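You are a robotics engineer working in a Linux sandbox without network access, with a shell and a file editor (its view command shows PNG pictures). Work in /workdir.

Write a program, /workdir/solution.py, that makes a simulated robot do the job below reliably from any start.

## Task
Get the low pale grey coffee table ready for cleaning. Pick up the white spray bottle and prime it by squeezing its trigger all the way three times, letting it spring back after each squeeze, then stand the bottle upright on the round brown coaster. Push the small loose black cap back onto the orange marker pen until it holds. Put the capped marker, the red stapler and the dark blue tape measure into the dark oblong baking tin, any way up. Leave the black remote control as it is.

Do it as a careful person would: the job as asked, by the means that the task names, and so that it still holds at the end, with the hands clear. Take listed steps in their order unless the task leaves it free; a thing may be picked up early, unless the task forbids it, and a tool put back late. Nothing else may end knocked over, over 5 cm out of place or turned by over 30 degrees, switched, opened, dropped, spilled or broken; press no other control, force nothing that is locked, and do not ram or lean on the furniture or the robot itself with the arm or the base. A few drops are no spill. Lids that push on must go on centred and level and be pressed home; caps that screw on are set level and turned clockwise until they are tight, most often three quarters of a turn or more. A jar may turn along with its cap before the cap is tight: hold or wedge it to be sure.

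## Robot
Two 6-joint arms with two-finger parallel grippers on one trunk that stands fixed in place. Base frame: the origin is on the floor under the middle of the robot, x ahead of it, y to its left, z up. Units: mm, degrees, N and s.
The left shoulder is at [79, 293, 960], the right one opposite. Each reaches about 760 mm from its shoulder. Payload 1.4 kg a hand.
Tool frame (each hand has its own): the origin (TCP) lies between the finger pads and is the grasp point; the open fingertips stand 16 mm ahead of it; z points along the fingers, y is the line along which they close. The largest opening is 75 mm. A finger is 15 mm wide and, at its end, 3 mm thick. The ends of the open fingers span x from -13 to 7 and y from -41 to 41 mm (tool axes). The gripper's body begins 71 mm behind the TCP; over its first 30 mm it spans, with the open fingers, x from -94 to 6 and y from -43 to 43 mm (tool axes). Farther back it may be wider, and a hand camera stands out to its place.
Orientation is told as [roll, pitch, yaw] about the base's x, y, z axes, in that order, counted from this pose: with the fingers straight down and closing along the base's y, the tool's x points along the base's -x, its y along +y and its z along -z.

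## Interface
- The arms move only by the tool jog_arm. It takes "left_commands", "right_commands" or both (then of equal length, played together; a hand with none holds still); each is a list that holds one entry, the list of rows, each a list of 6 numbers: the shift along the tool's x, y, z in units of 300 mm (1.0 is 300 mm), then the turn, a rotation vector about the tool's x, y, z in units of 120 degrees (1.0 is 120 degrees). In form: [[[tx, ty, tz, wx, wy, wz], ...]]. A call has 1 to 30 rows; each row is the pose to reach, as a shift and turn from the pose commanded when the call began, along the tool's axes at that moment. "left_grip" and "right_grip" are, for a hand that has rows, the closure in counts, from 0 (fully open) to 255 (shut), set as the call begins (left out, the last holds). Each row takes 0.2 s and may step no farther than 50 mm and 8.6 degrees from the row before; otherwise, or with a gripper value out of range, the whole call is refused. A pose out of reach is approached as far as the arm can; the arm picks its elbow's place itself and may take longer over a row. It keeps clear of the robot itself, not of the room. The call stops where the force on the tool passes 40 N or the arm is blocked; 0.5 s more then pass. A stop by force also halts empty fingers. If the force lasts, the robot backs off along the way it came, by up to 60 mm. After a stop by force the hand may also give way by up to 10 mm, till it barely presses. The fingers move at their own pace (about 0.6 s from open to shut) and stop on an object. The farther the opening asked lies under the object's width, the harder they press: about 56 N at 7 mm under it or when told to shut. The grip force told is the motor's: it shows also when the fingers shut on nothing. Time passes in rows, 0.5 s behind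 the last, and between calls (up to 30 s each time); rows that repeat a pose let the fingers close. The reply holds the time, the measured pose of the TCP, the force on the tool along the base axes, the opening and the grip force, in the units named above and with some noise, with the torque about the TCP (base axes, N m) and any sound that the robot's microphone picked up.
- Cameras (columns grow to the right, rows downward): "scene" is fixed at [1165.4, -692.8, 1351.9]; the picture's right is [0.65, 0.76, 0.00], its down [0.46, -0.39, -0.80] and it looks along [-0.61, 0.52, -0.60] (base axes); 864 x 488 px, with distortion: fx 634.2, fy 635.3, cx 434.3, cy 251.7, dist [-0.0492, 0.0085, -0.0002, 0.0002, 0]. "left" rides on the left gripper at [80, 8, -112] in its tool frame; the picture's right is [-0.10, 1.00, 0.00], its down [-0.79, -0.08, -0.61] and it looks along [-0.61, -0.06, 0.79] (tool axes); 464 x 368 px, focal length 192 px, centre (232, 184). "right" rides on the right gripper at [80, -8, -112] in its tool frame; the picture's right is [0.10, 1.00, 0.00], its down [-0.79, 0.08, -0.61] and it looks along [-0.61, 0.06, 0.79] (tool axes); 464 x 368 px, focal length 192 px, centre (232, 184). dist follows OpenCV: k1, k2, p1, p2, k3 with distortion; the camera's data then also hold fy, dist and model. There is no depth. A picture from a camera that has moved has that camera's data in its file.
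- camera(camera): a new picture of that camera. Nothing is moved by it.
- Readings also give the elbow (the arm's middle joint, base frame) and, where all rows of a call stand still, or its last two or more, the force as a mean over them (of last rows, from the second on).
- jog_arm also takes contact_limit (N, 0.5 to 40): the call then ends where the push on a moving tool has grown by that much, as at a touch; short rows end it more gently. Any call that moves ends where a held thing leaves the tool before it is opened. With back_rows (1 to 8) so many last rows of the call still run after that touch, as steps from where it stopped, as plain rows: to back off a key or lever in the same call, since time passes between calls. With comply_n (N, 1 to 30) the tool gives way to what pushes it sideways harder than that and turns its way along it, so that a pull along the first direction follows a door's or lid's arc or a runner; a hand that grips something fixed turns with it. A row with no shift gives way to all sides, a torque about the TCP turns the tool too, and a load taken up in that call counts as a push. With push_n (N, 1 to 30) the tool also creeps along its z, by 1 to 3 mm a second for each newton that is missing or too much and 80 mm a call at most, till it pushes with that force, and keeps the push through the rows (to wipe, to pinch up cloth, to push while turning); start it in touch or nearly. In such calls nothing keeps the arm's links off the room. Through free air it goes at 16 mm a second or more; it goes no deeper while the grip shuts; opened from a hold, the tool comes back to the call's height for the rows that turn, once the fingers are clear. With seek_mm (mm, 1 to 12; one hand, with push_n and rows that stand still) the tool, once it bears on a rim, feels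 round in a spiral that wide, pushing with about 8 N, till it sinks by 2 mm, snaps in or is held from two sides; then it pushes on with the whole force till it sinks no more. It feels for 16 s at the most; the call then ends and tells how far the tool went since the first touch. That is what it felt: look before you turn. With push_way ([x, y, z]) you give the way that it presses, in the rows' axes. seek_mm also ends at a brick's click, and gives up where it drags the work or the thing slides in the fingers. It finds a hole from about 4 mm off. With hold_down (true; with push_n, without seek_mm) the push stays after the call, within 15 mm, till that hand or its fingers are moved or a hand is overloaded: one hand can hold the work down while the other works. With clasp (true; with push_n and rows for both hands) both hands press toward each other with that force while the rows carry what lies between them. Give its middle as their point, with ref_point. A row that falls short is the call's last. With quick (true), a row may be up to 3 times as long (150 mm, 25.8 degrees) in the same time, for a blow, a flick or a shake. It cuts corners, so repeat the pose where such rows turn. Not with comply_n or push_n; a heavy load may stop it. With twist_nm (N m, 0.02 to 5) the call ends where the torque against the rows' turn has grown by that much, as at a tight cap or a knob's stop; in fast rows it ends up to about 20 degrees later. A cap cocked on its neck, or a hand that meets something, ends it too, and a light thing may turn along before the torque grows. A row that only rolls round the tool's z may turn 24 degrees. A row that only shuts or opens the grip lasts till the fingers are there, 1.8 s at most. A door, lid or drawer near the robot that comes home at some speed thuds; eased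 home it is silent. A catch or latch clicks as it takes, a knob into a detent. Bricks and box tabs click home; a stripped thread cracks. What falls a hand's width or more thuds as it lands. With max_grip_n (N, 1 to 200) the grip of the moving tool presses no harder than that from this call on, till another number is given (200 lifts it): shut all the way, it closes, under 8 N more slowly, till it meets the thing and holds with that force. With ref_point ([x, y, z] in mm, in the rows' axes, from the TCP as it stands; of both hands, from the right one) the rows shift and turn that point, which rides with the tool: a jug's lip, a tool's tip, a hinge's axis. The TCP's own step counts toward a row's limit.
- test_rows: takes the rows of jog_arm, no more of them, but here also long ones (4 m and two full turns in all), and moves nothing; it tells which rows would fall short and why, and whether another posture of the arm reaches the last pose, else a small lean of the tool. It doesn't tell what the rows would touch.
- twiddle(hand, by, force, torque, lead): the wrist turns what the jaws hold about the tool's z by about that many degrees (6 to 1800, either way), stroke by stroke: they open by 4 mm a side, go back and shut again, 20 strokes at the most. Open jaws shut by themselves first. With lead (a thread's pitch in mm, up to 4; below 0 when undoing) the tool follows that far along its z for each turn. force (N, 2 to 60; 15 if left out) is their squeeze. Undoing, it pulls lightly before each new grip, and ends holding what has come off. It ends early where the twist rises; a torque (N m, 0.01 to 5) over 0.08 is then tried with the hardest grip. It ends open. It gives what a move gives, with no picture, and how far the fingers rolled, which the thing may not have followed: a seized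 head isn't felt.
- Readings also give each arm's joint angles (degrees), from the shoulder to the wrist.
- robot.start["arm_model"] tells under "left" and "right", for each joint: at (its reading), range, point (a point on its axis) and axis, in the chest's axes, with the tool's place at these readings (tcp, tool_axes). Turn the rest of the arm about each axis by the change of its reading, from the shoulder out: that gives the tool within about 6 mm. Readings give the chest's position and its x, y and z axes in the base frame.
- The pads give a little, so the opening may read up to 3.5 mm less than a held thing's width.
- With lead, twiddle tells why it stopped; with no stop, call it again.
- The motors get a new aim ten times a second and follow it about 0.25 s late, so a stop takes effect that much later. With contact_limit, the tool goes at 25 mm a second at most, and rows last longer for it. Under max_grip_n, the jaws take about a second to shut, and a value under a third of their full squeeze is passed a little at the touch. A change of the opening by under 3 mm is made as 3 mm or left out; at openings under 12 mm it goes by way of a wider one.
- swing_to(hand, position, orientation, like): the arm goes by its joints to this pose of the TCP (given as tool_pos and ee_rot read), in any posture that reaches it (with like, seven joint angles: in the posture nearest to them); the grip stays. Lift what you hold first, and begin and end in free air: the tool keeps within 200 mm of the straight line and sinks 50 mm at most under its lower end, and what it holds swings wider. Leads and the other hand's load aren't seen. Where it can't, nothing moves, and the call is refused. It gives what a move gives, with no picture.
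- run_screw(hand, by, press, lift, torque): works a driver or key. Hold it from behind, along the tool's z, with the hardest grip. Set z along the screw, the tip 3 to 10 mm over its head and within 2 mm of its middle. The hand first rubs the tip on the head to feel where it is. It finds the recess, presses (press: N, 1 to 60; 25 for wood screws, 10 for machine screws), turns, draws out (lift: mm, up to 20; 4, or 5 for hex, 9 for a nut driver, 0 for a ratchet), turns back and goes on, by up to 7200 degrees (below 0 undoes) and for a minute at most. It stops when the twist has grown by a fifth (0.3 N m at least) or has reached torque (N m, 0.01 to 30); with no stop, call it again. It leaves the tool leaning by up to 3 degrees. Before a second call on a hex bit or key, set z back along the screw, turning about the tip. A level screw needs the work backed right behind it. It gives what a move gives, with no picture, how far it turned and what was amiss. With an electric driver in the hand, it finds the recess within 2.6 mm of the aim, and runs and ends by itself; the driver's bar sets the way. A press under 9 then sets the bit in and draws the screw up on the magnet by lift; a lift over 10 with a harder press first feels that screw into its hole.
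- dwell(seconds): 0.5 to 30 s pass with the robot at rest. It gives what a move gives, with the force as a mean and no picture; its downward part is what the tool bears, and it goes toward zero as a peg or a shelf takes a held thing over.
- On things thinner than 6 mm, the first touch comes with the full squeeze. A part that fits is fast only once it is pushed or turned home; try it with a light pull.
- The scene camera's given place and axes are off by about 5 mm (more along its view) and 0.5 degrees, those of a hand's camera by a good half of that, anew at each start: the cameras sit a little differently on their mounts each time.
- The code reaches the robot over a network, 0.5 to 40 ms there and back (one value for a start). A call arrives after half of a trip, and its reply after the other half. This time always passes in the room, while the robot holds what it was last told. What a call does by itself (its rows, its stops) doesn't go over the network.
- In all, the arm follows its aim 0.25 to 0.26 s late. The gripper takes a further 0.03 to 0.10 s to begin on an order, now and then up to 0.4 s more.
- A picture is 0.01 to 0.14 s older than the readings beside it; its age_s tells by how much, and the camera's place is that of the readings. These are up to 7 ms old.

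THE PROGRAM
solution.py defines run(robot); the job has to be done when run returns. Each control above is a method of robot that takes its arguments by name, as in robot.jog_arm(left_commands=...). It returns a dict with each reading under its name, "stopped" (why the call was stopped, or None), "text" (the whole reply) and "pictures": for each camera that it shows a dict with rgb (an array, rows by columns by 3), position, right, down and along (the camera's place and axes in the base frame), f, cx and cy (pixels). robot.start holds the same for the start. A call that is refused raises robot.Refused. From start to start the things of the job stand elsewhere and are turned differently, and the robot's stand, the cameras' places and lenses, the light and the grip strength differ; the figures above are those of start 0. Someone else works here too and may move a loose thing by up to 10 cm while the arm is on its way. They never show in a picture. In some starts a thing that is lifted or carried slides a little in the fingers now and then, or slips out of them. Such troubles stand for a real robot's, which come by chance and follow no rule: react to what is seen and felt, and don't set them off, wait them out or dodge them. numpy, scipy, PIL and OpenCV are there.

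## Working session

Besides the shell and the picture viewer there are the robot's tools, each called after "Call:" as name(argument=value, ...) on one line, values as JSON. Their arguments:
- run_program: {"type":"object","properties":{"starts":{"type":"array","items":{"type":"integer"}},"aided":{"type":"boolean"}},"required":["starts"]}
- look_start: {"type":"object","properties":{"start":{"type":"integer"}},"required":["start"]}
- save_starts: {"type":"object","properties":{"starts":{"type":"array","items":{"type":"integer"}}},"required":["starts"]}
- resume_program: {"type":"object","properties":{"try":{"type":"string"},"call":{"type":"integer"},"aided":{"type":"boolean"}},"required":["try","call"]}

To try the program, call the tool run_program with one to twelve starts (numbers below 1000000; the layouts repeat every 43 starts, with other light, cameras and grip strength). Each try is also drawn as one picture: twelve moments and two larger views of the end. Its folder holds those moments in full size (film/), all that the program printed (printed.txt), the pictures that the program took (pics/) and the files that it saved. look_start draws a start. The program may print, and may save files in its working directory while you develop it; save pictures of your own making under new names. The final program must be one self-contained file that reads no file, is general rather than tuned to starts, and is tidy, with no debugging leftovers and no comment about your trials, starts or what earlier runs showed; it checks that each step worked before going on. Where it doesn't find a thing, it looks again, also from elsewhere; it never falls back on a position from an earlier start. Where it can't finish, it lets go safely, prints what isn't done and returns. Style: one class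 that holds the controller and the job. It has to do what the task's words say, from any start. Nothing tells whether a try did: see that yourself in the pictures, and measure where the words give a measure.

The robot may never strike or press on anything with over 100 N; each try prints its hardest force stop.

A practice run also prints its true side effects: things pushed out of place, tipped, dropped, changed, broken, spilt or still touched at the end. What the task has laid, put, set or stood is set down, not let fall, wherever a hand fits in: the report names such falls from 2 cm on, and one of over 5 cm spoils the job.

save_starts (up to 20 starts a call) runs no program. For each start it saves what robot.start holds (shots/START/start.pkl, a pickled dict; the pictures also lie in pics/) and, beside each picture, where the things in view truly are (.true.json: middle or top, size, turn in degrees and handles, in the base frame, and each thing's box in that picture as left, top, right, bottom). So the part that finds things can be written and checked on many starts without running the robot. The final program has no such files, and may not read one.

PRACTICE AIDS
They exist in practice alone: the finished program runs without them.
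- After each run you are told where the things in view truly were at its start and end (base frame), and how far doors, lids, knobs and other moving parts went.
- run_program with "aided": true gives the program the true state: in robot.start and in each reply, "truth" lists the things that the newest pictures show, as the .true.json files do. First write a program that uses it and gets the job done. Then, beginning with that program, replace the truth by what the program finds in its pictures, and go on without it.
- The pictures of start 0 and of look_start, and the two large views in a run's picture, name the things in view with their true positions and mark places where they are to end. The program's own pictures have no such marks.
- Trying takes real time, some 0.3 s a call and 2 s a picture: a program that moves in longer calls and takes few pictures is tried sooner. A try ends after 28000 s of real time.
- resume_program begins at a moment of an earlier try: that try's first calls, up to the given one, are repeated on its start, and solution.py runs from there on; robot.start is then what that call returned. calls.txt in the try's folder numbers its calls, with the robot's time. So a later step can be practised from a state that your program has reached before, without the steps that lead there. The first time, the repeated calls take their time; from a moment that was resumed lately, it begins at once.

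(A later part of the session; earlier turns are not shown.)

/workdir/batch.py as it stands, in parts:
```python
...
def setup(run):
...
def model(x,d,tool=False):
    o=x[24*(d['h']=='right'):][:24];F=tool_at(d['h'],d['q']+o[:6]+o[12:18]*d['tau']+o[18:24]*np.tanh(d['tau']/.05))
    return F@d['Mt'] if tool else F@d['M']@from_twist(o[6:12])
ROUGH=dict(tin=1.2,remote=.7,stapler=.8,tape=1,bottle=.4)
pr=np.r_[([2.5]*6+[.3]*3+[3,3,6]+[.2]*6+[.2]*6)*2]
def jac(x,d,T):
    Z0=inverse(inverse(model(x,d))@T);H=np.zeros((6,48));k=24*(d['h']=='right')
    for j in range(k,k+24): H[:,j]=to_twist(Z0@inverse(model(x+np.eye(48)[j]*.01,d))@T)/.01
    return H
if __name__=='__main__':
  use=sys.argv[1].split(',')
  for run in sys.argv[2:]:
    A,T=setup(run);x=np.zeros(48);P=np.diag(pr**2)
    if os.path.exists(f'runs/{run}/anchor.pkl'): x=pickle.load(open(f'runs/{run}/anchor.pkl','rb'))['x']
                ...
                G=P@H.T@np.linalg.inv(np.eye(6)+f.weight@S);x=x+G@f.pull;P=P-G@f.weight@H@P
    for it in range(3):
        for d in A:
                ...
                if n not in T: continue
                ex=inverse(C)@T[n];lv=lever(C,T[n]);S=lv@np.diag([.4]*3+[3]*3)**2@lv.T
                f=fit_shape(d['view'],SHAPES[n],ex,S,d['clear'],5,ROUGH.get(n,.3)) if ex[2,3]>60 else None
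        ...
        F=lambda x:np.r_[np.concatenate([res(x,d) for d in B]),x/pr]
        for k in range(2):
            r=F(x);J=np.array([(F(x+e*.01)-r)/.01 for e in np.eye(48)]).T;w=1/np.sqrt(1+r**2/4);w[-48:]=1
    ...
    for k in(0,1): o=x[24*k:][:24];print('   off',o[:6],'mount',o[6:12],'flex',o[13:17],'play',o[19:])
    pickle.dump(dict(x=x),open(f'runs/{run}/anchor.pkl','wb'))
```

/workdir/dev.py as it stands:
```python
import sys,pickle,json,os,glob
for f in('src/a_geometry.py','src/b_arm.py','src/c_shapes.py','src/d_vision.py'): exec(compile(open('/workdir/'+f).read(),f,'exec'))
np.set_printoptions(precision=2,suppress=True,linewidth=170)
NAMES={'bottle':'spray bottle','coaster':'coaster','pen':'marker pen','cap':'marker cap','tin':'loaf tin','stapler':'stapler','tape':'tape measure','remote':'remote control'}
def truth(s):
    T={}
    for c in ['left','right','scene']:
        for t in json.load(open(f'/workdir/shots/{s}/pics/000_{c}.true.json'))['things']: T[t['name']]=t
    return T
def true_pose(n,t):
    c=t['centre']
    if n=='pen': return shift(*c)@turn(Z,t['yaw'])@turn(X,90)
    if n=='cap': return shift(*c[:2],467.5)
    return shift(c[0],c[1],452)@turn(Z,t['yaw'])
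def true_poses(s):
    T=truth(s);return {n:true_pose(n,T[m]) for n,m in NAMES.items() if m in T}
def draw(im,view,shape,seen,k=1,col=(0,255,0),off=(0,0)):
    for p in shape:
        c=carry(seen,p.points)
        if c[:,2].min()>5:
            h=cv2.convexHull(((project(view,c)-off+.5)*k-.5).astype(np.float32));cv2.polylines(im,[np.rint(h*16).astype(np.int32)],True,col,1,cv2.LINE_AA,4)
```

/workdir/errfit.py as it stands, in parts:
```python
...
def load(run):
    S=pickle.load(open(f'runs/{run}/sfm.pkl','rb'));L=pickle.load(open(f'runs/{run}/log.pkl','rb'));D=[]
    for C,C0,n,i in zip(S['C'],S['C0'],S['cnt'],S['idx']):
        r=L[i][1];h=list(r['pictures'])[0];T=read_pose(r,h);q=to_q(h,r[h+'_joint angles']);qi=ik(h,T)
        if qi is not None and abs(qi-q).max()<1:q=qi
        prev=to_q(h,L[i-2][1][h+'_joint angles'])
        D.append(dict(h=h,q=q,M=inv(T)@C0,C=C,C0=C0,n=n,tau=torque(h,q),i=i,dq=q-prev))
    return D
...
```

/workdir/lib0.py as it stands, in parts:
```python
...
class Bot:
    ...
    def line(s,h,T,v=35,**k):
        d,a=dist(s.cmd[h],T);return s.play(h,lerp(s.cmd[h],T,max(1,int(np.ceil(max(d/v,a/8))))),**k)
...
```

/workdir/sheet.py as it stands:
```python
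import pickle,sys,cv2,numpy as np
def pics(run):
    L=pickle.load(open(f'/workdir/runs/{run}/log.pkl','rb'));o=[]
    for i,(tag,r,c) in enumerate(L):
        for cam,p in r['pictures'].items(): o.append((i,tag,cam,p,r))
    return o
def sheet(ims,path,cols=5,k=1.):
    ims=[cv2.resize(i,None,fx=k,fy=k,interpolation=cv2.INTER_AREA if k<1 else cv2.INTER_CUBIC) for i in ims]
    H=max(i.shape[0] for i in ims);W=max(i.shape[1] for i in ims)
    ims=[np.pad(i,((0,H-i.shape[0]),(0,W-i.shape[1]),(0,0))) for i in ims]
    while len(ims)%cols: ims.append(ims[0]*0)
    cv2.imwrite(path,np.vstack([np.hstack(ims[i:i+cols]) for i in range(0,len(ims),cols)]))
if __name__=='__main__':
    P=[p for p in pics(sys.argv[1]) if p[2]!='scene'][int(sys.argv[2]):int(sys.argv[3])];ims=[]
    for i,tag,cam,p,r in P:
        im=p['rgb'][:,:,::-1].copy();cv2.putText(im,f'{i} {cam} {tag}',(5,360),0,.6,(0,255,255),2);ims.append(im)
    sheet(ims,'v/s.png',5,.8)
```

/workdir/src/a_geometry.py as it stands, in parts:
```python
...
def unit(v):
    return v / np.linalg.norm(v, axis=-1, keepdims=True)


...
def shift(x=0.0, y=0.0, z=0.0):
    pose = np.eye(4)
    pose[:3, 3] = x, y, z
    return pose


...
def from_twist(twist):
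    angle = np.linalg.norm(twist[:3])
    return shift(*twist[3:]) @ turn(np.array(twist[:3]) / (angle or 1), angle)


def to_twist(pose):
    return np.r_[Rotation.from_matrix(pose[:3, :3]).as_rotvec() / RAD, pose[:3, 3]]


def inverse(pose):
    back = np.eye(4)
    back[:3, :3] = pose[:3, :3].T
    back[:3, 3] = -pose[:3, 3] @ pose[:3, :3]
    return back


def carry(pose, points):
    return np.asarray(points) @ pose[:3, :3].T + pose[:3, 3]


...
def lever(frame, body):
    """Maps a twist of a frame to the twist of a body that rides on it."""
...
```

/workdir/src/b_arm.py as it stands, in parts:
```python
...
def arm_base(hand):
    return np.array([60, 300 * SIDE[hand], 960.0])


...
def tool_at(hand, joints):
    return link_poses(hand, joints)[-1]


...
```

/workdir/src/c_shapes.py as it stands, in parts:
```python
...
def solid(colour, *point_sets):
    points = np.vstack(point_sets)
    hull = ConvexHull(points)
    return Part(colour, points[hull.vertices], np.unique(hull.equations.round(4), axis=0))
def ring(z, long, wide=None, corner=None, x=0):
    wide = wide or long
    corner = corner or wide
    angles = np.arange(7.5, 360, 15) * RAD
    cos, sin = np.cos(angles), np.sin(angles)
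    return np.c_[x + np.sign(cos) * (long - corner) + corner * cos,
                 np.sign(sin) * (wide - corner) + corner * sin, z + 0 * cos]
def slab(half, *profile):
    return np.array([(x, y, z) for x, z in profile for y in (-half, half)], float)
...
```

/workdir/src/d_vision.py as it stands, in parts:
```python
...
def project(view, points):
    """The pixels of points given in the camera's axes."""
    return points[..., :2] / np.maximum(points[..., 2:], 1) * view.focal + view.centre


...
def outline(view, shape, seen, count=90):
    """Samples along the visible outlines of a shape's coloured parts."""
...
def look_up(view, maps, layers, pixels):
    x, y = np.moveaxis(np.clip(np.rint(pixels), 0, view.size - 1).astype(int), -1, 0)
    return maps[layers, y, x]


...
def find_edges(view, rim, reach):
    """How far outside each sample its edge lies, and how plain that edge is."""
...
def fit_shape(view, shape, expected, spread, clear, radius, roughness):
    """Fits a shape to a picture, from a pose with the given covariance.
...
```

View /workdir/v/s.png

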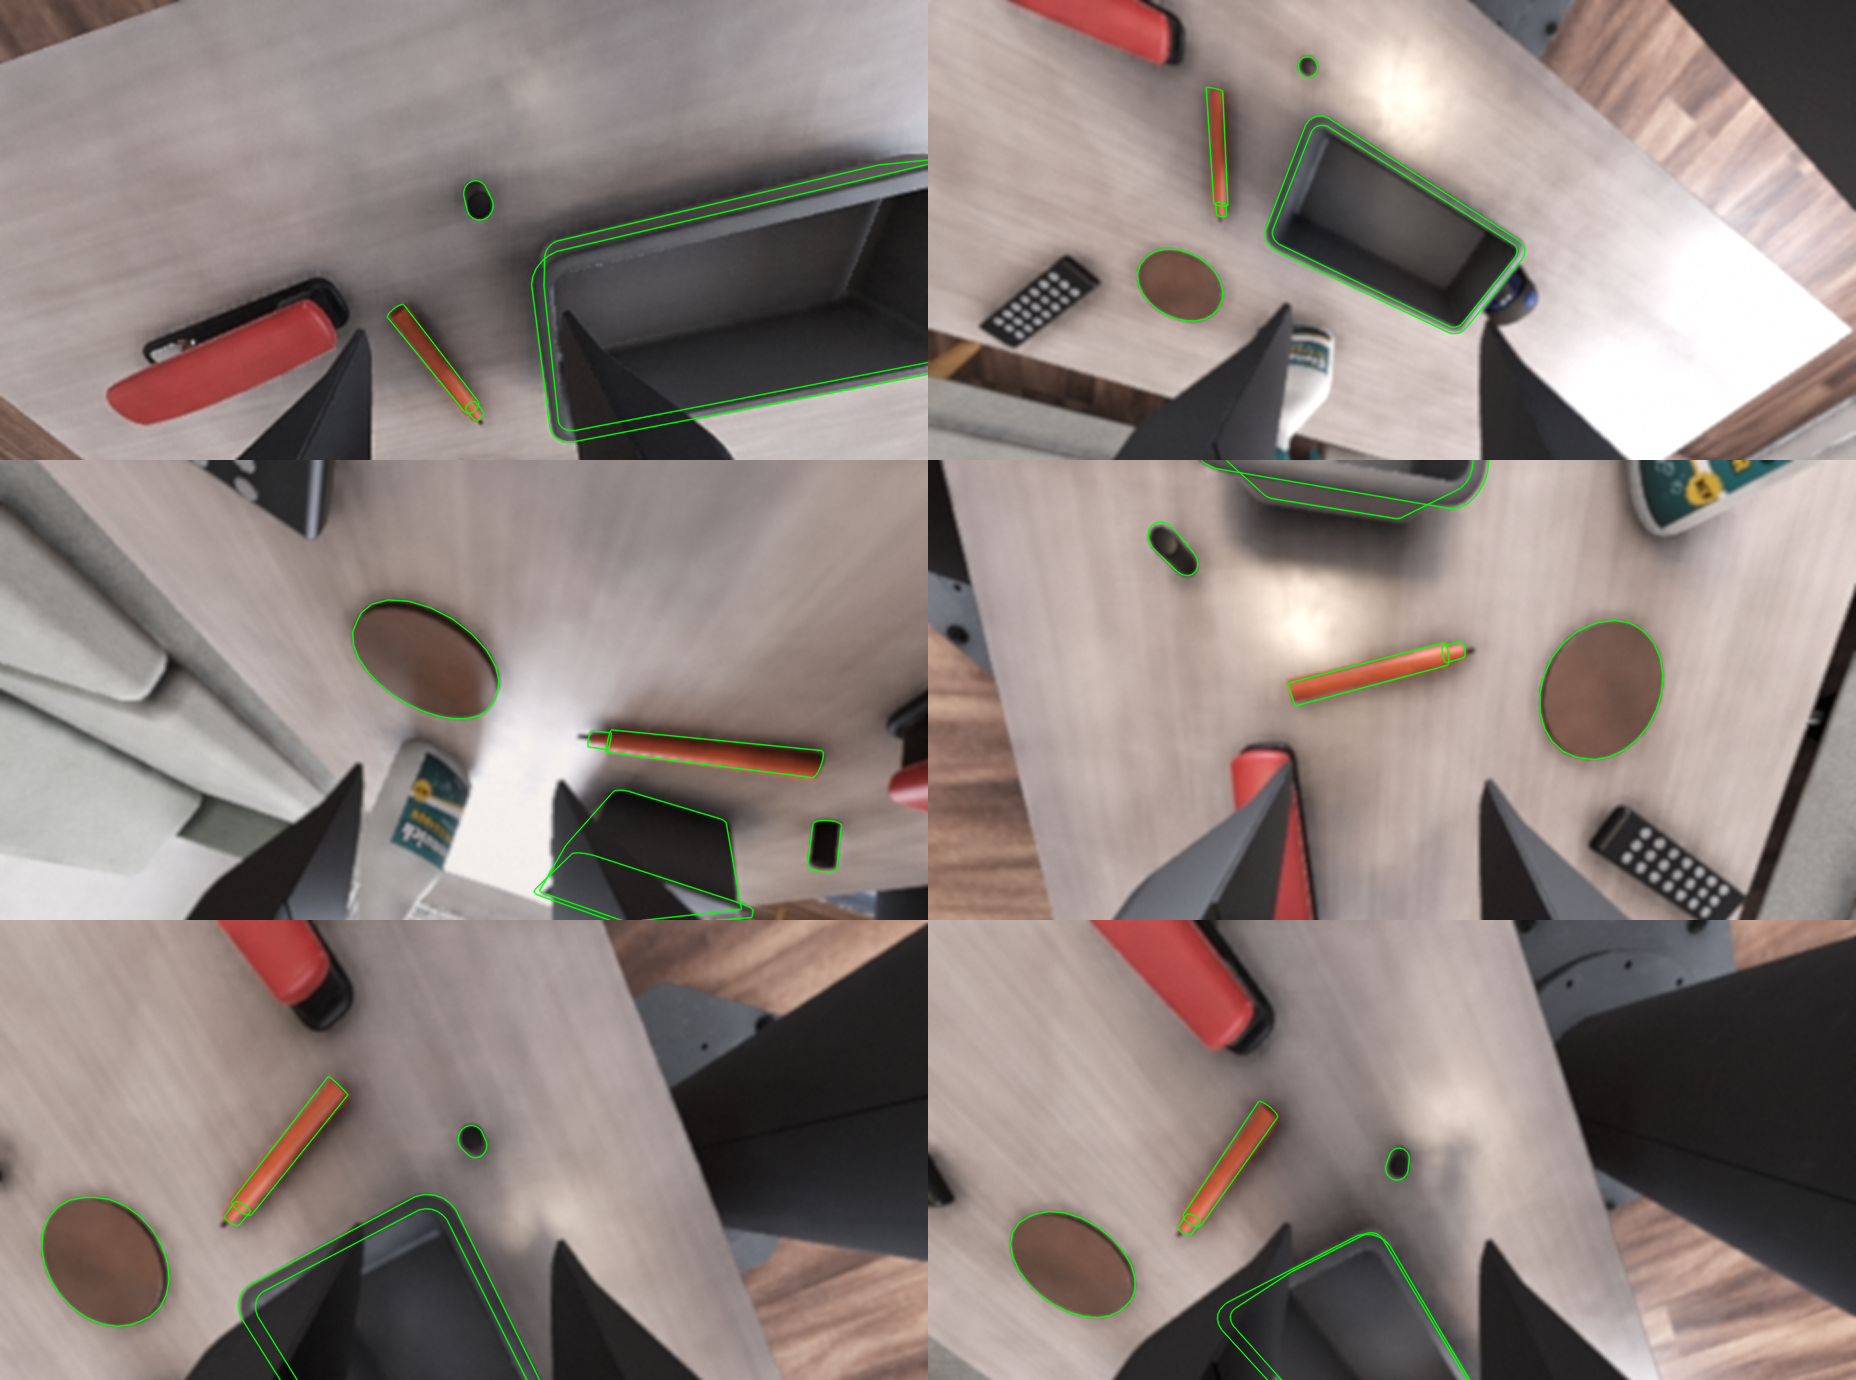

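```bash
cd /workdir; sed -i 's/for it in range(3):/for it in range(int(os.environ.get("IT",3))):/; s/S=lv@np.diag(\[.4\]\*3+\[3\]\*3)\*\*2@lv.T/S=lv@np.diag([1.2]*3+[8]*3)**2@lv.T/; s/d\[.clear.\],5,ROUGH/d["clear"],12 if it<3 else 6,ROUGH/; s/for k in range(2):/for k in range(4):/' batch.py; IT=5 python3 batch.py coaster,cap,pen,remote 007_start5 007_start10 007_start3 007_start2;  python3 perpic.py 007_start10 coaster,cap,pen,remote v;python3 perpic.py 007_start5 coaster,cap,pen,remote v
```

```text
007_start5 74 rms 5.237388113466603 1.165124850365631
      coaster 29 7.8      cap 23 7.5      pen 22 6.0
   off [ 0.58 -0.9   0.08 -0.4   0.22 -0.44] mount [-0.13  0.17  0.14 -0.87  0.29 -3.32] flex [ 0.11 -0.1   0.09 -0.22] play [-0.01  0.    0.01 -0.09 -0.04]
   off [-1.09 -2.57 -0.2   4.23 -0.4  -3.98] mount [0.32 0.17 0.03 0.52 0.92 4.38] flex [ 0.11  0.02  0.55 -0.04] play [-0.02  0.24 -0.54 -0.54 -0.05]
007_start10 74 rms 4.059865752814402 1.0384477642566232
      coaster 26 3.9      cap 14 6.1      pen 20 5.7      remote 14 5.0
   off [-0.67 -1.05  0.49 -1.07 -2.42 -0.06] mount [-0.23  0.06 -0.    1.85 -0.03 -5.86] flex [ 0.03  0.05  0.25 -0.11] play [-0.01  0.    0.15  0.08 -0.25]
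   off [-0.8   0.74 -2.65  4.31  1.31  3.09] mount [ 0.84  0.14  0.26 -3.17 -1.84 -1.17] flex [-0.03  0.1   0.45  0.45] play [0.   0.65 0.37 0.32 0.2 ]
007_start3 77 rms 3.1340784549904184 1.0581125698556015
      coaster 17 4.9      cap 27 4.1      pen 28 5.1      remote 5 3.6
   off [ 0.52 -2.31  1.37 -0.85 -0.15 -0.68] mount [-0.28 -0.19 -0.06 -2.7  -2.77 -2.62] flex [ 0.12 -0.06  0.15 -0.13] play [-0.01  0.02  0.    0.2   0.05]
   off [ 1.31 -1.78  2.11 -6.77  0.71  0.78] mount [ 0.08 -0.04  0.06 -3.23  5.8  -8.87] flex [ 0.08  0.28 -0.    0.46] play [-0.01 -0.01 -0.37  0.03  0.68]
007_start2 97 rms 2.227330102798744 0.8374109287258675
      coaster 34 3.7      cap 19 2.6      pen 28 5.3      remote 16 3.8
   off [ 0.14 -0.38 -0.65  1.35 -0.48 -1.52] mount [ 0.05 -0.06 -0.17  3.33  0.2   6.61] flex [ 0.05 -0.07  0.08 -0.06] play [-0.   -0.    0.14  0.02  0.03]
   off [ 0.29 -0.71  1.37 -1.7   2.67 -0.08] mount [-0.06 -0.07  0.04 -3.11 -6.05 -4.95] flex [-0.02  0.09  0.42 -0.15] play [-0.    0.01  0.07  0.12  0.1 ]
20 l [-56.  68.  87.  13. -17. -85.] [-0.05  0.14 -0.3   0.24 -0.06 -0.04] [ 0.3  -0.46  0.24] [0.8, 1.4, 4.0, 2.9]
24 l [-44.  84.  56.  33.  -2. -72.] [-0.14 -0.03  0.04  0.1  -0.29 -0.39] [ 0.5   0.1  -0.06] [1.1, 4.4, 3.1]
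28 l [-62.  84.  64.  33.  -4.   4.] [ 0.13  0.14 -0.16 -0.13  0.03  0.02] [-0.67  0.88  0.79] [1.1, 1.9, 4.7]
51 l [ -2.  61.  57.  62.  24. 111.] [-0.11 -0.13  0.02  0.06 -0.16 -0.23] [-0.82  0.16 -0.71] [1.0, 1.3, 2.0]
95 r [ 22.  71. 132. -56. -19. -11.] [-0.47 -0.75  0.45  0.09 -1.16 -0.88] [-3.06  0.51 -2.82] [2.7, 4.6, 2.3]
97 r [ 47.  70.  85.  25.   9. -36.] [-0.66  0.4  -0.14 -0.34  0.61 -1.43] [ 3.4  -5.59  3.03] [1.9, 1.8, 4.9]
101 r [ 41.  59. 121. -12.  -1. -75.] [-0.46 -0.13  0.39 -0.09  0.31 -1.23] [ 4.12  0.2  -0.74] [2.7, 2.9, 3.8]
29 l [-61.  94.  38.  52.  -1. -52.] [ 0.03  0.16 -0.02 -0.22  0.03  0.13] [-0.19  0.12  1.29] [1.9, 1.4, 4.2]
79 r [ 50.  33. 105.  36.  -3.  29.] [-0.59  0.91  0.02 -0.6   0.35 -0.6 ] [-1.98 -5.    5.36] [1.0, 2.2, 2.5]
88 r [  2.  75. 114. -36. -34. -76.] [-0.14  0.58 -0.47  0.26 -0.84  0.29] [0.14 2.39 2.13] [1.7, 3.1, 2.5]
100 r [ -2.  70. 133. -34. -19.  94.] [ 0.59 -0.05 -0.26  0.67 -0.51  0.5 ] [ 4.03 -0.75  0.54] [1.2, 3.3, 5.2]
103 r [59. 89. 64. 47.  8.  8.] [-1.31  0.95 -0.65 -1.03  0.03 -1.04] [-4.27 -6.89  6.92] [2.0, 2.5, 4.3]
105 r [ 56.  65. 110.  10.   4.   5.] [-1.05  0.82 -0.53 -0.52  0.04 -1.21] [-1.8  -5.66  4.33] [1.6, 3.8, 5.6]
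132 r [ 13.  44. 126. -21. -23. 111.] [ 0.06  0.13 -0.09  0.01  0.02 -0.06] [ 0.02 -0.32  0.67] [0.8, 2.3, 2.6]
```

```bash
cd /workdir; cat > errmodel.py <<'E'
from batch import *
from scipy.optimize import least_squares
for run in sys.argv[1:]:
    A,T=setup(run);x=pickle.load(open(f'runs/{run}/anchor.pkl','rb'))['x'];PP=pickle.load(open(f'runs/{run}/perpic.pkl','rb'))
    for d in A:
        C=PP[d['i']][0];d['obs']=[]
        for n in('coaster','cap','pen','remote'):
            if n not in T: continue
            ex=inverse(C)@T[n];lv=lever(C,T[n]);S=lv@np.diag([.8]*3+[5]*3)**2@lv.T
            f=fit_shape(d['view'],SHAPES[n],ex,S,d['clear'],8,ROUGH.get(n,.3)) if ex[2,3]>60 else None
            if f and f.quality>.7 and f.shown>.6:
                w,V=np.linalg.eigh((f.weight+f.weight.T)/2);k=w>1e-4;U=(V[:,k]*np.sqrt(w[k])).T
                d['obs'].append((n,ex,U,V[:,k].T@f.pull/np.sqrt(w[k])))
    for h in SIDE:
        B=[d for d in A if d['obs'] and d['h']==h];x0=x[24*(h=='right'):][:24]
        for mode in('plain','base','gain','sin','sin2','link'):
            def mod(y,d):
                o=y[:24];e=y[24:];q=d['q']+o[:6]+o[12:18]*d['tau']+o[18:24]*np.tanh(d['tau']/.05);G=np.eye(4);qq=d['q']*RAD
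                if mode=='gain':q=q+e[:6]*qq
                if mode=='sin':q=q+e[:6]*np.sin(qq)+e[6:12]*np.cos(qq)
                if mode=='sin2':q=q+e[:6]*np.sin(2*qq)+e[6:12]*np.cos(2*qq)
                if mode=='base':G=shift(*arm_base(h))@from_twist(e[:6]*[1,1,1,5,5,5])@shift(*-arm_base(h))
                F=tool_at(h,q)
                if mode=='link':F=F@from_twist(e[:6]*[1,1,1,5,5,5])
                return G@F@d['M']@from_twist(o[6:12])
            F=lambda y:np.r_[np.concatenate([U@to_twist(inverse(ex)@C@T[n])-b for d in B for C in[inverse(mod(y,d))] for n,ex,U,b in d['obs']]),y[:24]/pr[:24],y[24:]/1.5]
            y=np.r_[x0,np.zeros(12)]
            for k in range(5):
                r=F(y);J=np.array([(F(y+e*.01)-r)/.01 for e in np.eye(36)]).T;w=1/np.sqrt(1+r**2/9);w[-36:]=1
                y=y-np.linalg.lstsq(J*w[:,None],r*w,rcond=None)[0]
            r=F(y);print(run,h,mode,round(float(np.mean(np.log1p(r[:-36]**2/4))),3),y[:6],y[24:30] if mode!='plain' else'',y[30:] if 'sin' in mode else'')
E
python3 errmodel.py 007_start5 007_start10
```

```text
007_start5 left plain 0.403 [ 0.57 -0.72  0.1  -0.6   0.21 -0.51]  
007_start5 left base 0.287 [ 0.24  1.1  -0.16 -1.31  0.37 -0.84] [-0.25 -0.84  0.09 -0.6   0.27  0.08] 
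007_start5 left gain 0.343 [ 0.44  0.93  0.8  -1.21  0.3  -0.51] [-0.24  0.29 -0.42 -0.34  0.48 -0.06] 
007_start5 left sin 0.318 [ 0.66  1.78  0.22 -1.26  1.07 -0.39] [-0.14 -0.06  0.22 -0.54  0.06 -0.06] [-0.13 -0.51  0.7  -0.1  -0.78 -0.05]
007_start5 left sin2 0.308 [ 0.65  1.75  0.02 -1.21  0.53 -0.3 ] [-0.03 -0.4   0.17 -0.27 -0.02  0.09] [-0.07 -0.51 -0.05  0.05 -0.27 -0.04]
007_start5 left link 0.402 [ 0.57 -0.66  0.05 -0.59  0.21 -0.38] [-0.33 -0.11 -0.1   0.12 -0.2  -0.52] 
007_start5 right plain 0.854 [-1.04 -3.26 -0.1   4.46 -0.4  -3.86]  
007_start5 right base 0.285 [-0.12  1.99 -0.16  2.34 -1.41 -3.3 ] [ 0.38 -1.45 -0.04  2.43 -0.64  0.08] 
007_start5 right gain 0.721 [-0.58 -1.33 -1.5   4.93 -0.95 -4.09] [-1.63 -0.74 -0.1  -1.02 -0.27 -0.21] 
007_start5 right sin 0.634 [-2.26  0.32 -3.01  6.48 -3.16 -4.09] [-1.19 -4.46  1.37 -0.58 -0.14 -0.49] [ 1.71 -0.19 -0.05 -0.99  2.32 -0.27]
007_start5 right sin2 0.604 [-1.35 -2.89 -2.43  6.23 -1.59 -4.41] [-0.97 -0.36 -0.08 -0.21 -0.04 -0.41] [ 0.77  1.88 -0.49 -0.31  0.59 -0.11]
007_start5 right link 0.854 [-1.03 -3.26 -0.11  4.47 -0.39 -2.85] [-0.26  0.32 -1.02 -0.37 -0.06  0.44] 
007_start10 left plain 0.344 [-0.71 -1.19  0.62 -1.17 -2.45 -0.04]  
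007_start10 left base 0.25 [-0.35  0.47  0.29 -1.72 -2.59  0.12] [ 0.01 -0.37 -0.13 -0.47 -1.16  1.12] 
007_start10 left gain 0.281 [-1.09 -1.54 -0.53 -0.99 -2.58 -0.11] [-0.39 -0.01  0.35 -0.28  0.34 -0.05] 
007_start10 left sin 0.257 [-0.67 -0.97  0.3  -0.77 -2.85 -0.22] [-0.28 -1.84  0.24 -0.21  0.19  0.02] [-0.43 -0.16 -0.05  0.11  0.31  0.25]
007_start10 left sin2 0.246 [-0.88 -2.37  0.72 -0.66 -2.76 -0.1 ] [-0.08 -0.1   0.12  0.09  0.25  0.2 ] [-0.29  0.77 -0.14  0.05  0.18  0.06]
007_start10 left link 0.344 [-0.71 -1.19  0.63 -1.19 -2.46 -0.01] [-0.   -0.25 -0.07  0.35  0.46 -0.55] 
007_start10 right plain 0.827 [-0.8   0.68 -2.63  4.22  1.33  3.15]  
007_start10 right base 0.364 [ 0.23  1.52 -0.26  2.9   0.04  3.57] [ 0.25 -1.07  0.08  3.4  -1.28 -0.26] 
007_start10 right gain 0.705 [-0.03 -1.48 -5.39  5.57  0.94  2.83] [-1.54  0.17  1.15 -0.08 -1.43 -0.17] 
007_start10 right sin 0.615 [-0.4  -1.69 -3.13  6.82  1.22  2.64] [-1.57 -1.47  0.    0.04 -2.66 -0.34] [ 0.51 -0.78 -1.64 -1.27 -0.23  0.32]
007_start10 right sin2 0.606 [-0.45 -2.7  -2.51  5.98  0.96  2.63] [-0.82 -0.41 -0.44 -0.04 -2.05  0.06] [ 0.7   1.32 -0.28 -0.49  0.1   0.22]
007_start10 right link 0.827 [-0.78  0.64 -2.63  4.24  1.38  2.32] [-0.31  0.94  0.9   0.54 -0.38  0.13] 
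```

```bash
cd /workdir; python3 - <<'E'
s=open('batch.py').read()
s=s.replace("""np.tanh(d['tau']/.05))
""","""np.tanh(d['tau']/.05))
    F=shift(0,0,960)@from_twist(x[48:54])@shift(0,0,-960)@F
    if len(x)>54 and d['h']=='right': F=shift(*arm_base('right'))@from_twist(x[54:60])@shift(*-arm_base('right'))@F
""")
s=s.replace("+[.2]*6+[.2]*6)*2]","+[.2]*6+[.2]*6)*2,[1]*3,[8]*3,*([[.5]*3,[4]*3] if os.environ.get('PER') else [])];NP=len(pr)")
s=s.replace("np.zeros((6,48))","np.zeros((6,NP))").replace("for j in range(k,k+24):","for j in [*range(k,k+24),*range(48,NP)]:").replace("np.eye(48)","np.eye(NP)").replace("x=np.zeros(48)","x=np.zeros(NP)").replace("w[-48:]","w[-NP:]")
s=s.replace("'rb'))['x']\n","'rb'))['x'];x=np.r_[x,np.zeros(60)][:NP]\n")
s=s.replace("    pickle.dump(dict(x=x)","    print('   trunk',x[48:])\n    pickle.dump(dict(x=x[:54])")
open('batch.py','w').write(s)
E
PER=1 IT=3 python3 batch.py coaster,cap,pen,remote 007_start5 007_start10 007_start3 007_start2 | grep -v off;IT=4 python3 batch.py coaster,cap,pen,remote 007_start5 007_start10 007_start3 007_start2
```

```text
007_start5 72 rms 1.469316841739366 0.7872879534199723
      coaster 29 2.0      cap 22 2.5      pen 21 4.8
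   trunk [-0.05 -0.92  1.31  3.17 -1.87  0.63  0.39 -0.4  -0.06  3.13 -2.73 -2.05]
007_start10 76 rms 1.8007709132541254 0.8922635556683101
      coaster 26 1.9      cap 15 2.1      pen 20 4.8      remote 15 3.1
   trunk [-0.02 -0.35  1.51  5.75 -6.87  4.24  0.25 -0.62 -0.04  4.04 -1.25 -4.86]
007_start3 75 rms 1.4843853638240567 0.8405234500200135
      coaster 16 2.4      cap 26 2.7      pen 26 4.7      remote 7 2.9
   trunk [  0.11  -0.91  -1.58 -11.55   3.25  -1.35   0.23   0.03   0.12  -5.03  -6.89   0.87]
007_start2 96 rms 1.3707851690083808 0.7346893886593159
      coaster 34 2.2      cap 19 1.9      pen 27 4.3      remote 16 3.2
   trunk [-0.06 -0.62 -0.41  1.93 -0.2  -4.8   0.33 -0.46  0.04 -0.67  0.8   1.63]
007_start5 72 rms 1.5074037393909394 0.7624121240211704
      coaster 29 2.3      cap 22 2.5      pen 21 4.7
   off [-1.6   1.34 -0.39 -1.21  0.36 -0.87] mount [-0.01  0.13  0.11 -0.81  0.91 -0.84] flex [-0.    0.05  0.25 -0.01] play [ 0.01 -0.    0.05  0.04  0.08]
   off [-2.04  1.07  0.25  2.44 -1.42 -3.25] mount [ 0.01  0.2   0.1   0.47  3.11 -1.78] flex [ 0.    0.05  0.25 -0.03] play [0.01 0.12 0.11 0.14 0.23]
   trunk [ 0.1  -1.1   1.93  4.77 -3.74 -0.04]
007_start10 76 rms 1.7962267065754074 0.9219562153592722
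      coaster 26 2.5      cap 16 2.3      pen 19 4.7      remote 15 3.4
   off [-2.67  0.14  0.43 -1.59 -2.56  0.11] mount [-0.18  0.02 -0.07  2.73  0.46 -5.22] flex [0.02 0.04 0.3  0.25] play [0.   0.   0.14 0.13 0.05]
   off [-1.9   1.55 -0.31  3.01  0.12  3.5 ] mount [ 0.1  -0.27 -0.12 -1.76 -1.85 -5.52] flex [-0.03  0.07  0.18  0.26] play [0.01 0.31 0.21 0.07 0.26]
   trunk [ 0.01 -0.47  2.24  8.67 -8.41  3.35]
007_start3 77 rms 1.5567141433986862 0.9012608148623241
      coaster 16 2.4      cap 26 2.8      pen 28 4.4      remote 7 3.2
   off [ 2.65 -0.53  0.79 -1.22  0.21 -0.82] mount [-0.23 -0.09  0.   -2.89 -2.94 -1.41] flex [0.06 0.   0.29 0.06] play [-0.    0.01 -0.02  0.29  0.12]
   off [ 2.21 -0.23 -0.3  -5.32  0.58  0.51] mount [ 0.11 -0.01  0.13 -3.82 -0.03 -3.94] flex [0.05 0.04 0.32 0.18] play [-0.    0.11  0.08  0.1   0.23]
   trunk [  0.2   -0.88  -2.08 -14.88   0.62  -0.76]
007_start2 97 rms 1.4137687563173358 0.8043539309315364
      coaster 34 2.3      cap 19 1.8      pen 28 4.5      remote 16 3.3
   off [-0.17  0.13 -0.4   1.09 -0.5  -1.98] mount [-0.02  0.06 -0.    1.74  1.77  4.94] flex [0.05 0.   0.28 0.1 ] play [ 0.   -0.    0.07 -0.   -0.07]
   off [ 0.85 -1.17  1.41 -1.23  2.3   0.38] mount [-0.14 -0.13  0.01 -2.88 -4.38 -7.53] flex [ 0.07 -0.02  0.28 -0.12] play [-0.01  0.01  0.01  0.09  0.21]
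   trunk [-0.02 -0.7  -0.17  2.48 -0.29 -4.07]
```

```bash
cd /workdir; for s in 2 5 10 3; do python3 perpic.py 007_start$s coaster,cap,pen,remote; done; cat > rect.py <<'E'
from batch import *
from sheet import sheet
def allviews():
    V=[]
    for s in(2,5,10,3):
        run=f'007_start{s}';A,T=setup(run);PP=pickle.load(open(f'runs/{run}/perpic.pkl','rb'))
        for d in A: d['C']=PP[d['i']][0];d['T']=T;d['s']=s;V.append(d)
    return V
def rectify(view,rgb,seen,xr,zr,k,y=0,step=10):
    x,z=np.meshgrid(np.arange(xr[0],xr[1],1/k),np.arange(zr[1],zr[0],-1/k))
    im=cv2.remap(rgb[:,:,::-1].copy(),*np.moveaxis(project(view,carry(seen,np.dstack([x,0*x+y,z]))).astype(np.float32),-1,0),cv2.INTER_CUBIC)
    im=(255*(im/255.)**.75).astype(np.uint8);o=im.copy()
    for v in range(xr[0],xr[1],step): cv2.line(o,(int((v-xr[0])*k),0),(int((v-xr[0])*k),9999),(0,0,255) if v==0 else(0,200,255),1)
    for v in range(zr[0],zr[1],step): cv2.line(o,(0,int((zr[1]-v)*k)),(9999,int((zr[1]-v)*k)),(0,200,255),1)
    im=cv2.addWeighted(im,.7,o,.3,0)
    for v in range(xr[0],xr[1],step*2): cv2.putText(im,str(v),(int((v-xr[0])*k),12),0,.4,(0,0,200),1)
    for v in range(zr[0],zr[1],step*2): cv2.putText(im,str(v),(0,int((zr[1]-v)*k)),0,.4,(0,0,200),1)
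    return im
if __name__=='__main__':
    V=allviews();ims=[]
    for n,c,xr,zr,k,cnt in[('bottle',(0,0,235),(-70,80),(160,290),4,3),('bottle',(0,0,100),(-120,120),(-10,200),2.5,1),('stapler',(0,0,30),(-90,90),(-20,100),3.3,1),('tape',(0,0,30),(-50,50),(-10,80),5.7,1)]:
        R=[]
        for d in V:
            seen=inverse(d['C'])@d['T'][n];e=inverse(seen)[:3,3]-c;u=project(d['view'],carry(seen,c))
            if 40<u[0]<420 and 40<u[1]<150 and carry(seen,c)[2]>0: R.append((abs(unit(e)[1])-np.linalg.norm(e)/1500,d,seen,e))
        R.sort(key=lambda r:-r[0])
        for _,d,seen,e in R[:cnt]: ims.append(rectify(d['view'],d['p']['rgb'],seen,xr,zr,k));print(n,d['s'],d['i'],e)
    sheet(ims,'v/s.png',3)
E
python3 rect.py
```

```text
bottle 5 137 [ -30.74 -193.88  -15.49]
bottle 5 141 [ -46.7  -193.08   32.72]
bottle 2 64 [  62.68 -177.07   20.11]
bottle 3 52 [133.96 281.06  91.93]
stapler 3 32 [   4.69 -353.7    99.81]
tape 5 119 [-16.38 178.04 151.72]
```

View /workdir/v/s.png

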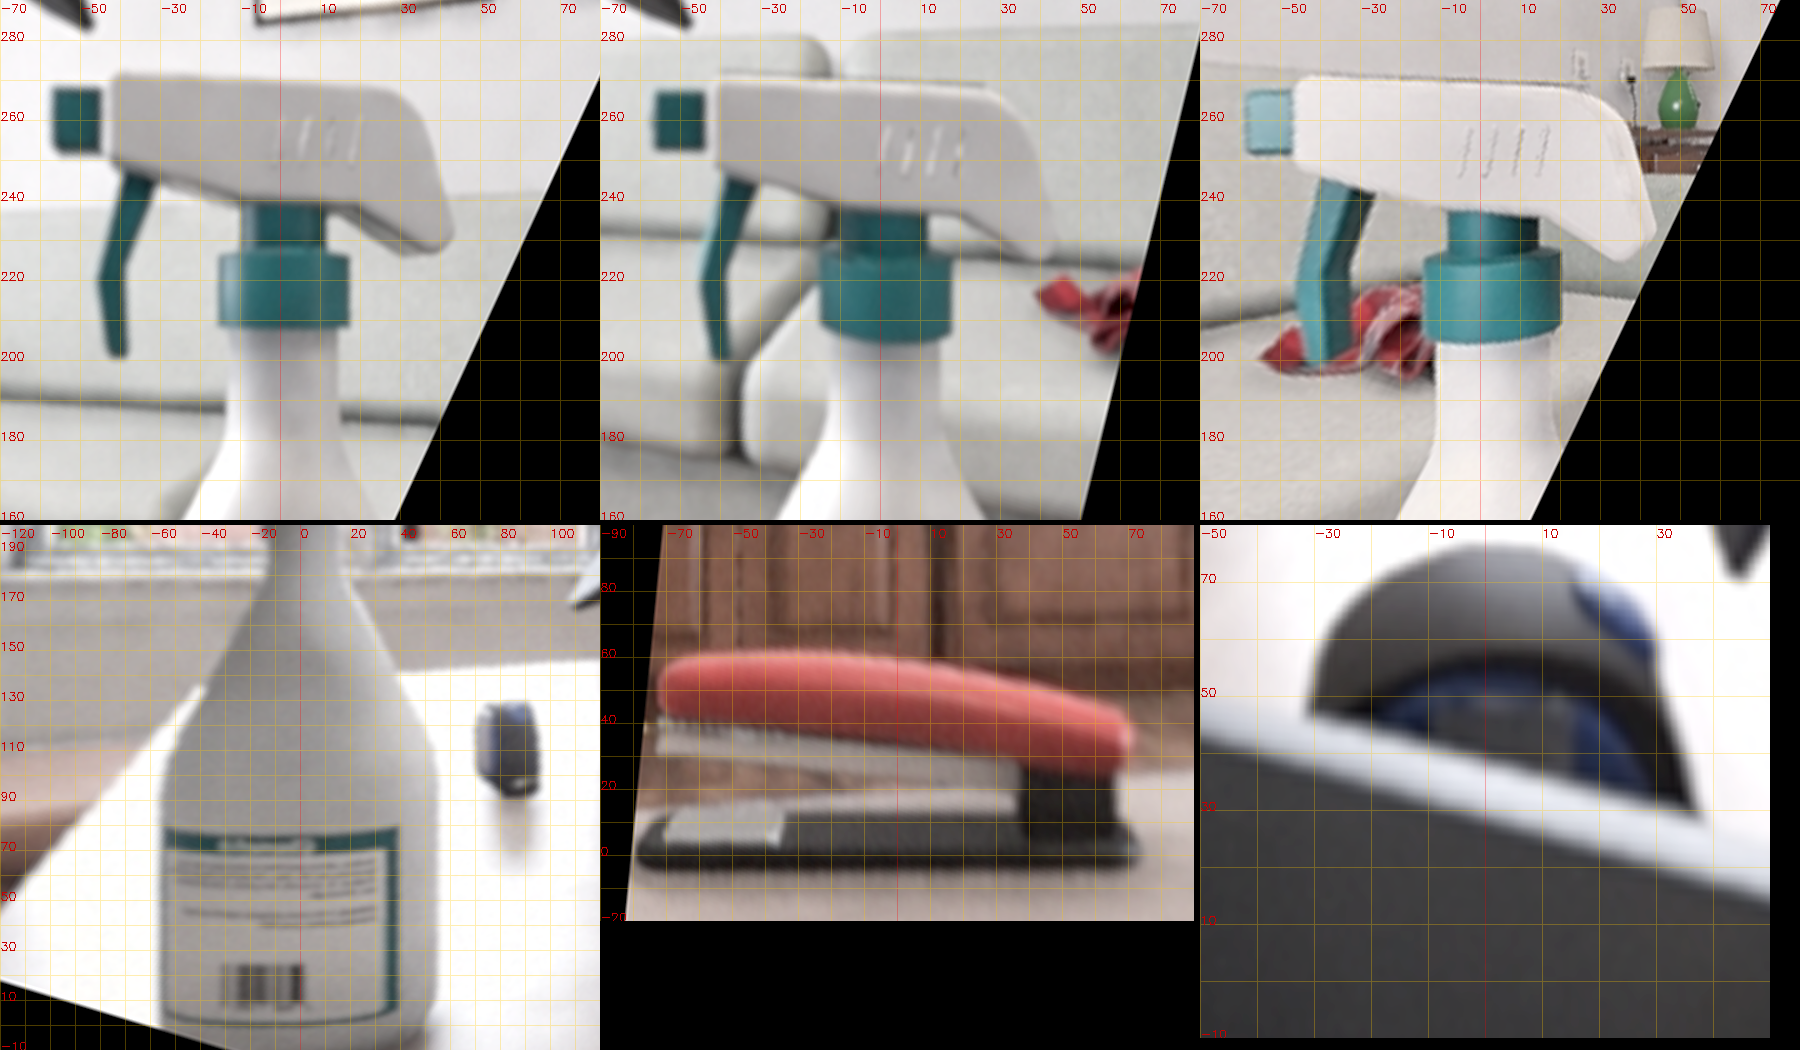

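```bash
cd /workdir; cat > shapefit.py <<'E'
from rect import *
def sl(h,p): return slab(h,*np.reshape(p,(-1,2)))
def raw(c,*p): return (c,np.vstack(p))
DEF={
'pen':([6.8,-62,41,5.3,4.8,53],lambda p:[raw('orange',ring(p[1],p[0]),ring(p[2],p[0])),raw('orange',ring(p[2],p[3]),ring(p[5],p[4]))]),
'cap':([7,7,15.5],lambda p:[raw('dark',ring(-15.5,p[0]),ring(p[2],p[1]))]),
'coaster':([48,6],lambda p:[raw('brown',ring(0,p[0]),ring(p[1],p[0]))]),
'remote':([22.5,85,5,16,1],lambda p:[raw('dark',ring(p[4],*p[:3]),ring(p[3],*p[:3]))]),
'tin':([105,45,10,119,59,125,65,16,66,70],lambda p:[raw('dark',ring(0,*p[:3]),ring(p[8],p[3],p[4],12)),raw('dark',ring(p[8],*p[5:8]),ring(p[9],*p[5:8]))]),
'stapler':([75,19,10,8, 15,-71,44,-71,52,69,27,69,35, 17,-40,41,-40,51,20,33,20,46, 9,-66,56,-30,58,10,54,45,46,65,39],
   lambda p:[raw('dark',ring(0,*p[:3]),ring(p[3],*p[:3])),raw('red',sl(p[4],p[5:13]),sl(p[13],p[14:22]),sl(p[22],p[23:])),raw(None,slab(14,(36,8),(66,8),(66,28),(36,28))),raw(None,slab(9,(-70,32),(-70,45),(36,20),(36,32)))]),
'tape':([14,-25,0,-33,12,-35,32,-31,50,-18,63,0,67,16,63,28,52,34,30,36,0],lambda p:[raw('dark',sl(p[0],p[1:]))]),
'bottle':([1.5,16,207,226,10, 7.5,-55.5,-44,252,267, 7,-40,-32,-44.5,-39,220,-43,-38.5,200,12.5],
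   lambda p:[raw('teal',ring(p[2],p[1],x=p[0]),ring(p[3],p[1],x=p[0])),raw('teal',ring(p[3],p[4],x=p[0]),ring(239,p[4],x=p[0])),
     raw('teal',slab(p[5],(p[6],p[8]),(p[6],p[9]),(p[7],p[8]),(p[7],p[9]))),
     raw('teal',slab(p[10],(p[11],247),(p[12],245),(p[13],p[15]),(p[14],p[15]))),raw('teal',slab(p[10],(p[13],p[15]),(p[14],p[15]),(p[16],p[18]),(p[17],p[18]))),
     raw(None,slab(p[19],(-43,249),(-43,270),(24,268),(34,260),(38,246),(16,238),(-10,240))),raw(None,slab(p[19],(16,238),(38,246),(42,232),(37,226))),
     raw(None,ring(180,13,x=1.5),ring(207,13,x=1.5)),raw(None,ring(0,54,29,x=1.5),ring(100,54,29,x=1.5),ring(130,41,25,x=1.5),ring(178,14,x=1.5))]),
}
def sdist(P,e):
    h=cv2.convexHull(P.astype(np.float32),returnPoints=False)[:,0];a=P[h];s=np.roll(a,-1,0)-a
    d=e[:,None]-a;t=np.clip((d*s).sum(2)/np.maximum((s*s).sum(1),1e-9),0,1);D=np.linalg.norm(d-t[...,None]*s,axis=2).min(1)
    return np.where(((d[...,0]*s[:,1]-d[...,1]*s[:,0])>0).any(1),D,-D)
V=allviews();ims=[]
for n in sys.argv[1:]:
    p0,mk=DEF[n];p=np.array(p0,float)
    for it in range(4):
        shape=[solid(*r) for r in mk(p)];obs=[]
        for d in V:
            if n not in d['T']:continue
            ex=inverse(d['C'])@d['T'][n]
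            if not 60<carry(ex,shape[0].points.mean(0))[2]<(450 if n in('tin','remote') else 330):continue
            lv=lever(d['C'],d['T'][n]);S=lv@np.diag([.1]*3+[.7]*3)**2@lv.T+np.diag([.2]*3+[.3]*3)**2
            f=fit_shape(d['view'],shape,ex,S,d['clear'],2,.5)
            if not f or f.quality<.5:continue
            seen=ex@from_twist(f.twist);rim=outline(d['view'],shape,seen);o,pl=find_edges(d['view'],rim,3);ok=look_up(d['view'],d['clear'][None],0,rim.pixels)&(pl>.6)
            own=np.array([abs((rim.points@q.planes[:,:3].T+q.planes[:,3]).max(1)) for q in shape]).argmin(0)
            obs.append((d['view'],seen,(rim.pixels+o[:,None]*rim.normals)[ok],own[ok],d))
        def F(p):
            R=mk(p);return np.r_[np.concatenate([sdist(project(v,carry(s,R[k][1])),e[own==k]) for v,s,e,own,_ in obs for k in np.unique(own)])/.5,(p-p0)/.7]
        for k in range(2):
            r=F(p);J=np.array([(F(p+e*.05)-r)/.05 for e in np.eye(len(p))]).T;w=1/np.sqrt(1+r**2);w[-len(p):]=1
            p=p-np.linalg.lstsq(J*w[:,None],r*w,rcond=None)[0]
    print(n,len(obs),'px',np.median(abs(F(p)))*.74,list(map(float,p.round(1))))
    obs.sort(key=lambda o:-np.ptp(o[2],axis=0).max() if len(o[2])>30 else 0)
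    for v,s,e,own,d in obs[:12:2]:
        c=(e.max(0)+e.min(0))/2;w=int(np.ptp(e,axis=0).max()*.7+5);o=np.rint(c-w);im=cv2.getRectSubPix(d['p']['rgb'][:,:,::-1].copy(),(2*w+1,)*2,tuple(map(float,o+w)))
        k=300/(2*w+1);im=cv2.resize(im,(300,300),interpolation=cv2.INTER_CUBIC);draw(im,v,[solid(*r) for r in mk(p)],s,k,off=o);ims.append(im)
sheet(ims,'v/s.png',6)
E
time python3 shapefit.py coaster cap remote >/dev/stdout; python3 shapefit.py pen bottle stapler tape tin
```

```text
pen 101 px 0.6525625684259421 [6.8, -61.9, 41.6, 4.9, 4.8, 53.1]
bottle 69 px 0.667864556635881 [1.9, 16.1, 208.7, 226.0, 10.3, 7.4, -55.5, -44.1, 252.3, 266.9, 6.4, -37.7, -30.5, -44.1, -38.2, 220.9, -41.4, -37.1, 201.3, 12.5]
stapler 57 px 0.6753554340536282 [74.3, 18.5, 11.9, 6.6, 15.7, -70.6, 46.1, -70.2, 51.0, 69.4, 27.2, 69.5, 36.4, 17.8, -39.4, 44.2, -39.2, 52.8, 21.1, 35.8, 19.7, 46.2, 11.1, -66.1, 56.4, -30.0, 59.0, 10.0, 55.3, 45.4, 47.4, 65.1, 39.2]
tape 40 px 0.7318732685130221 [15.0, -27.3, 0.6, -35.7, 9.6, -36.1, 32.3, -31.1, 50.3, -18.1, 62.4, 0.1, 67.2, 16.6, 63.6, 28.3, 53.0, 33.9, 30.6, 35.5, 1.3]
tin 110 px 0.4791935754248933 [104.6, 44.7, 6.0, 119.1, 58.6, 125.0, 65.2, 17.6, 67.5, 68.8]
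real	0m7.563s
user	0m6.582s
sys	0m1.178s
```

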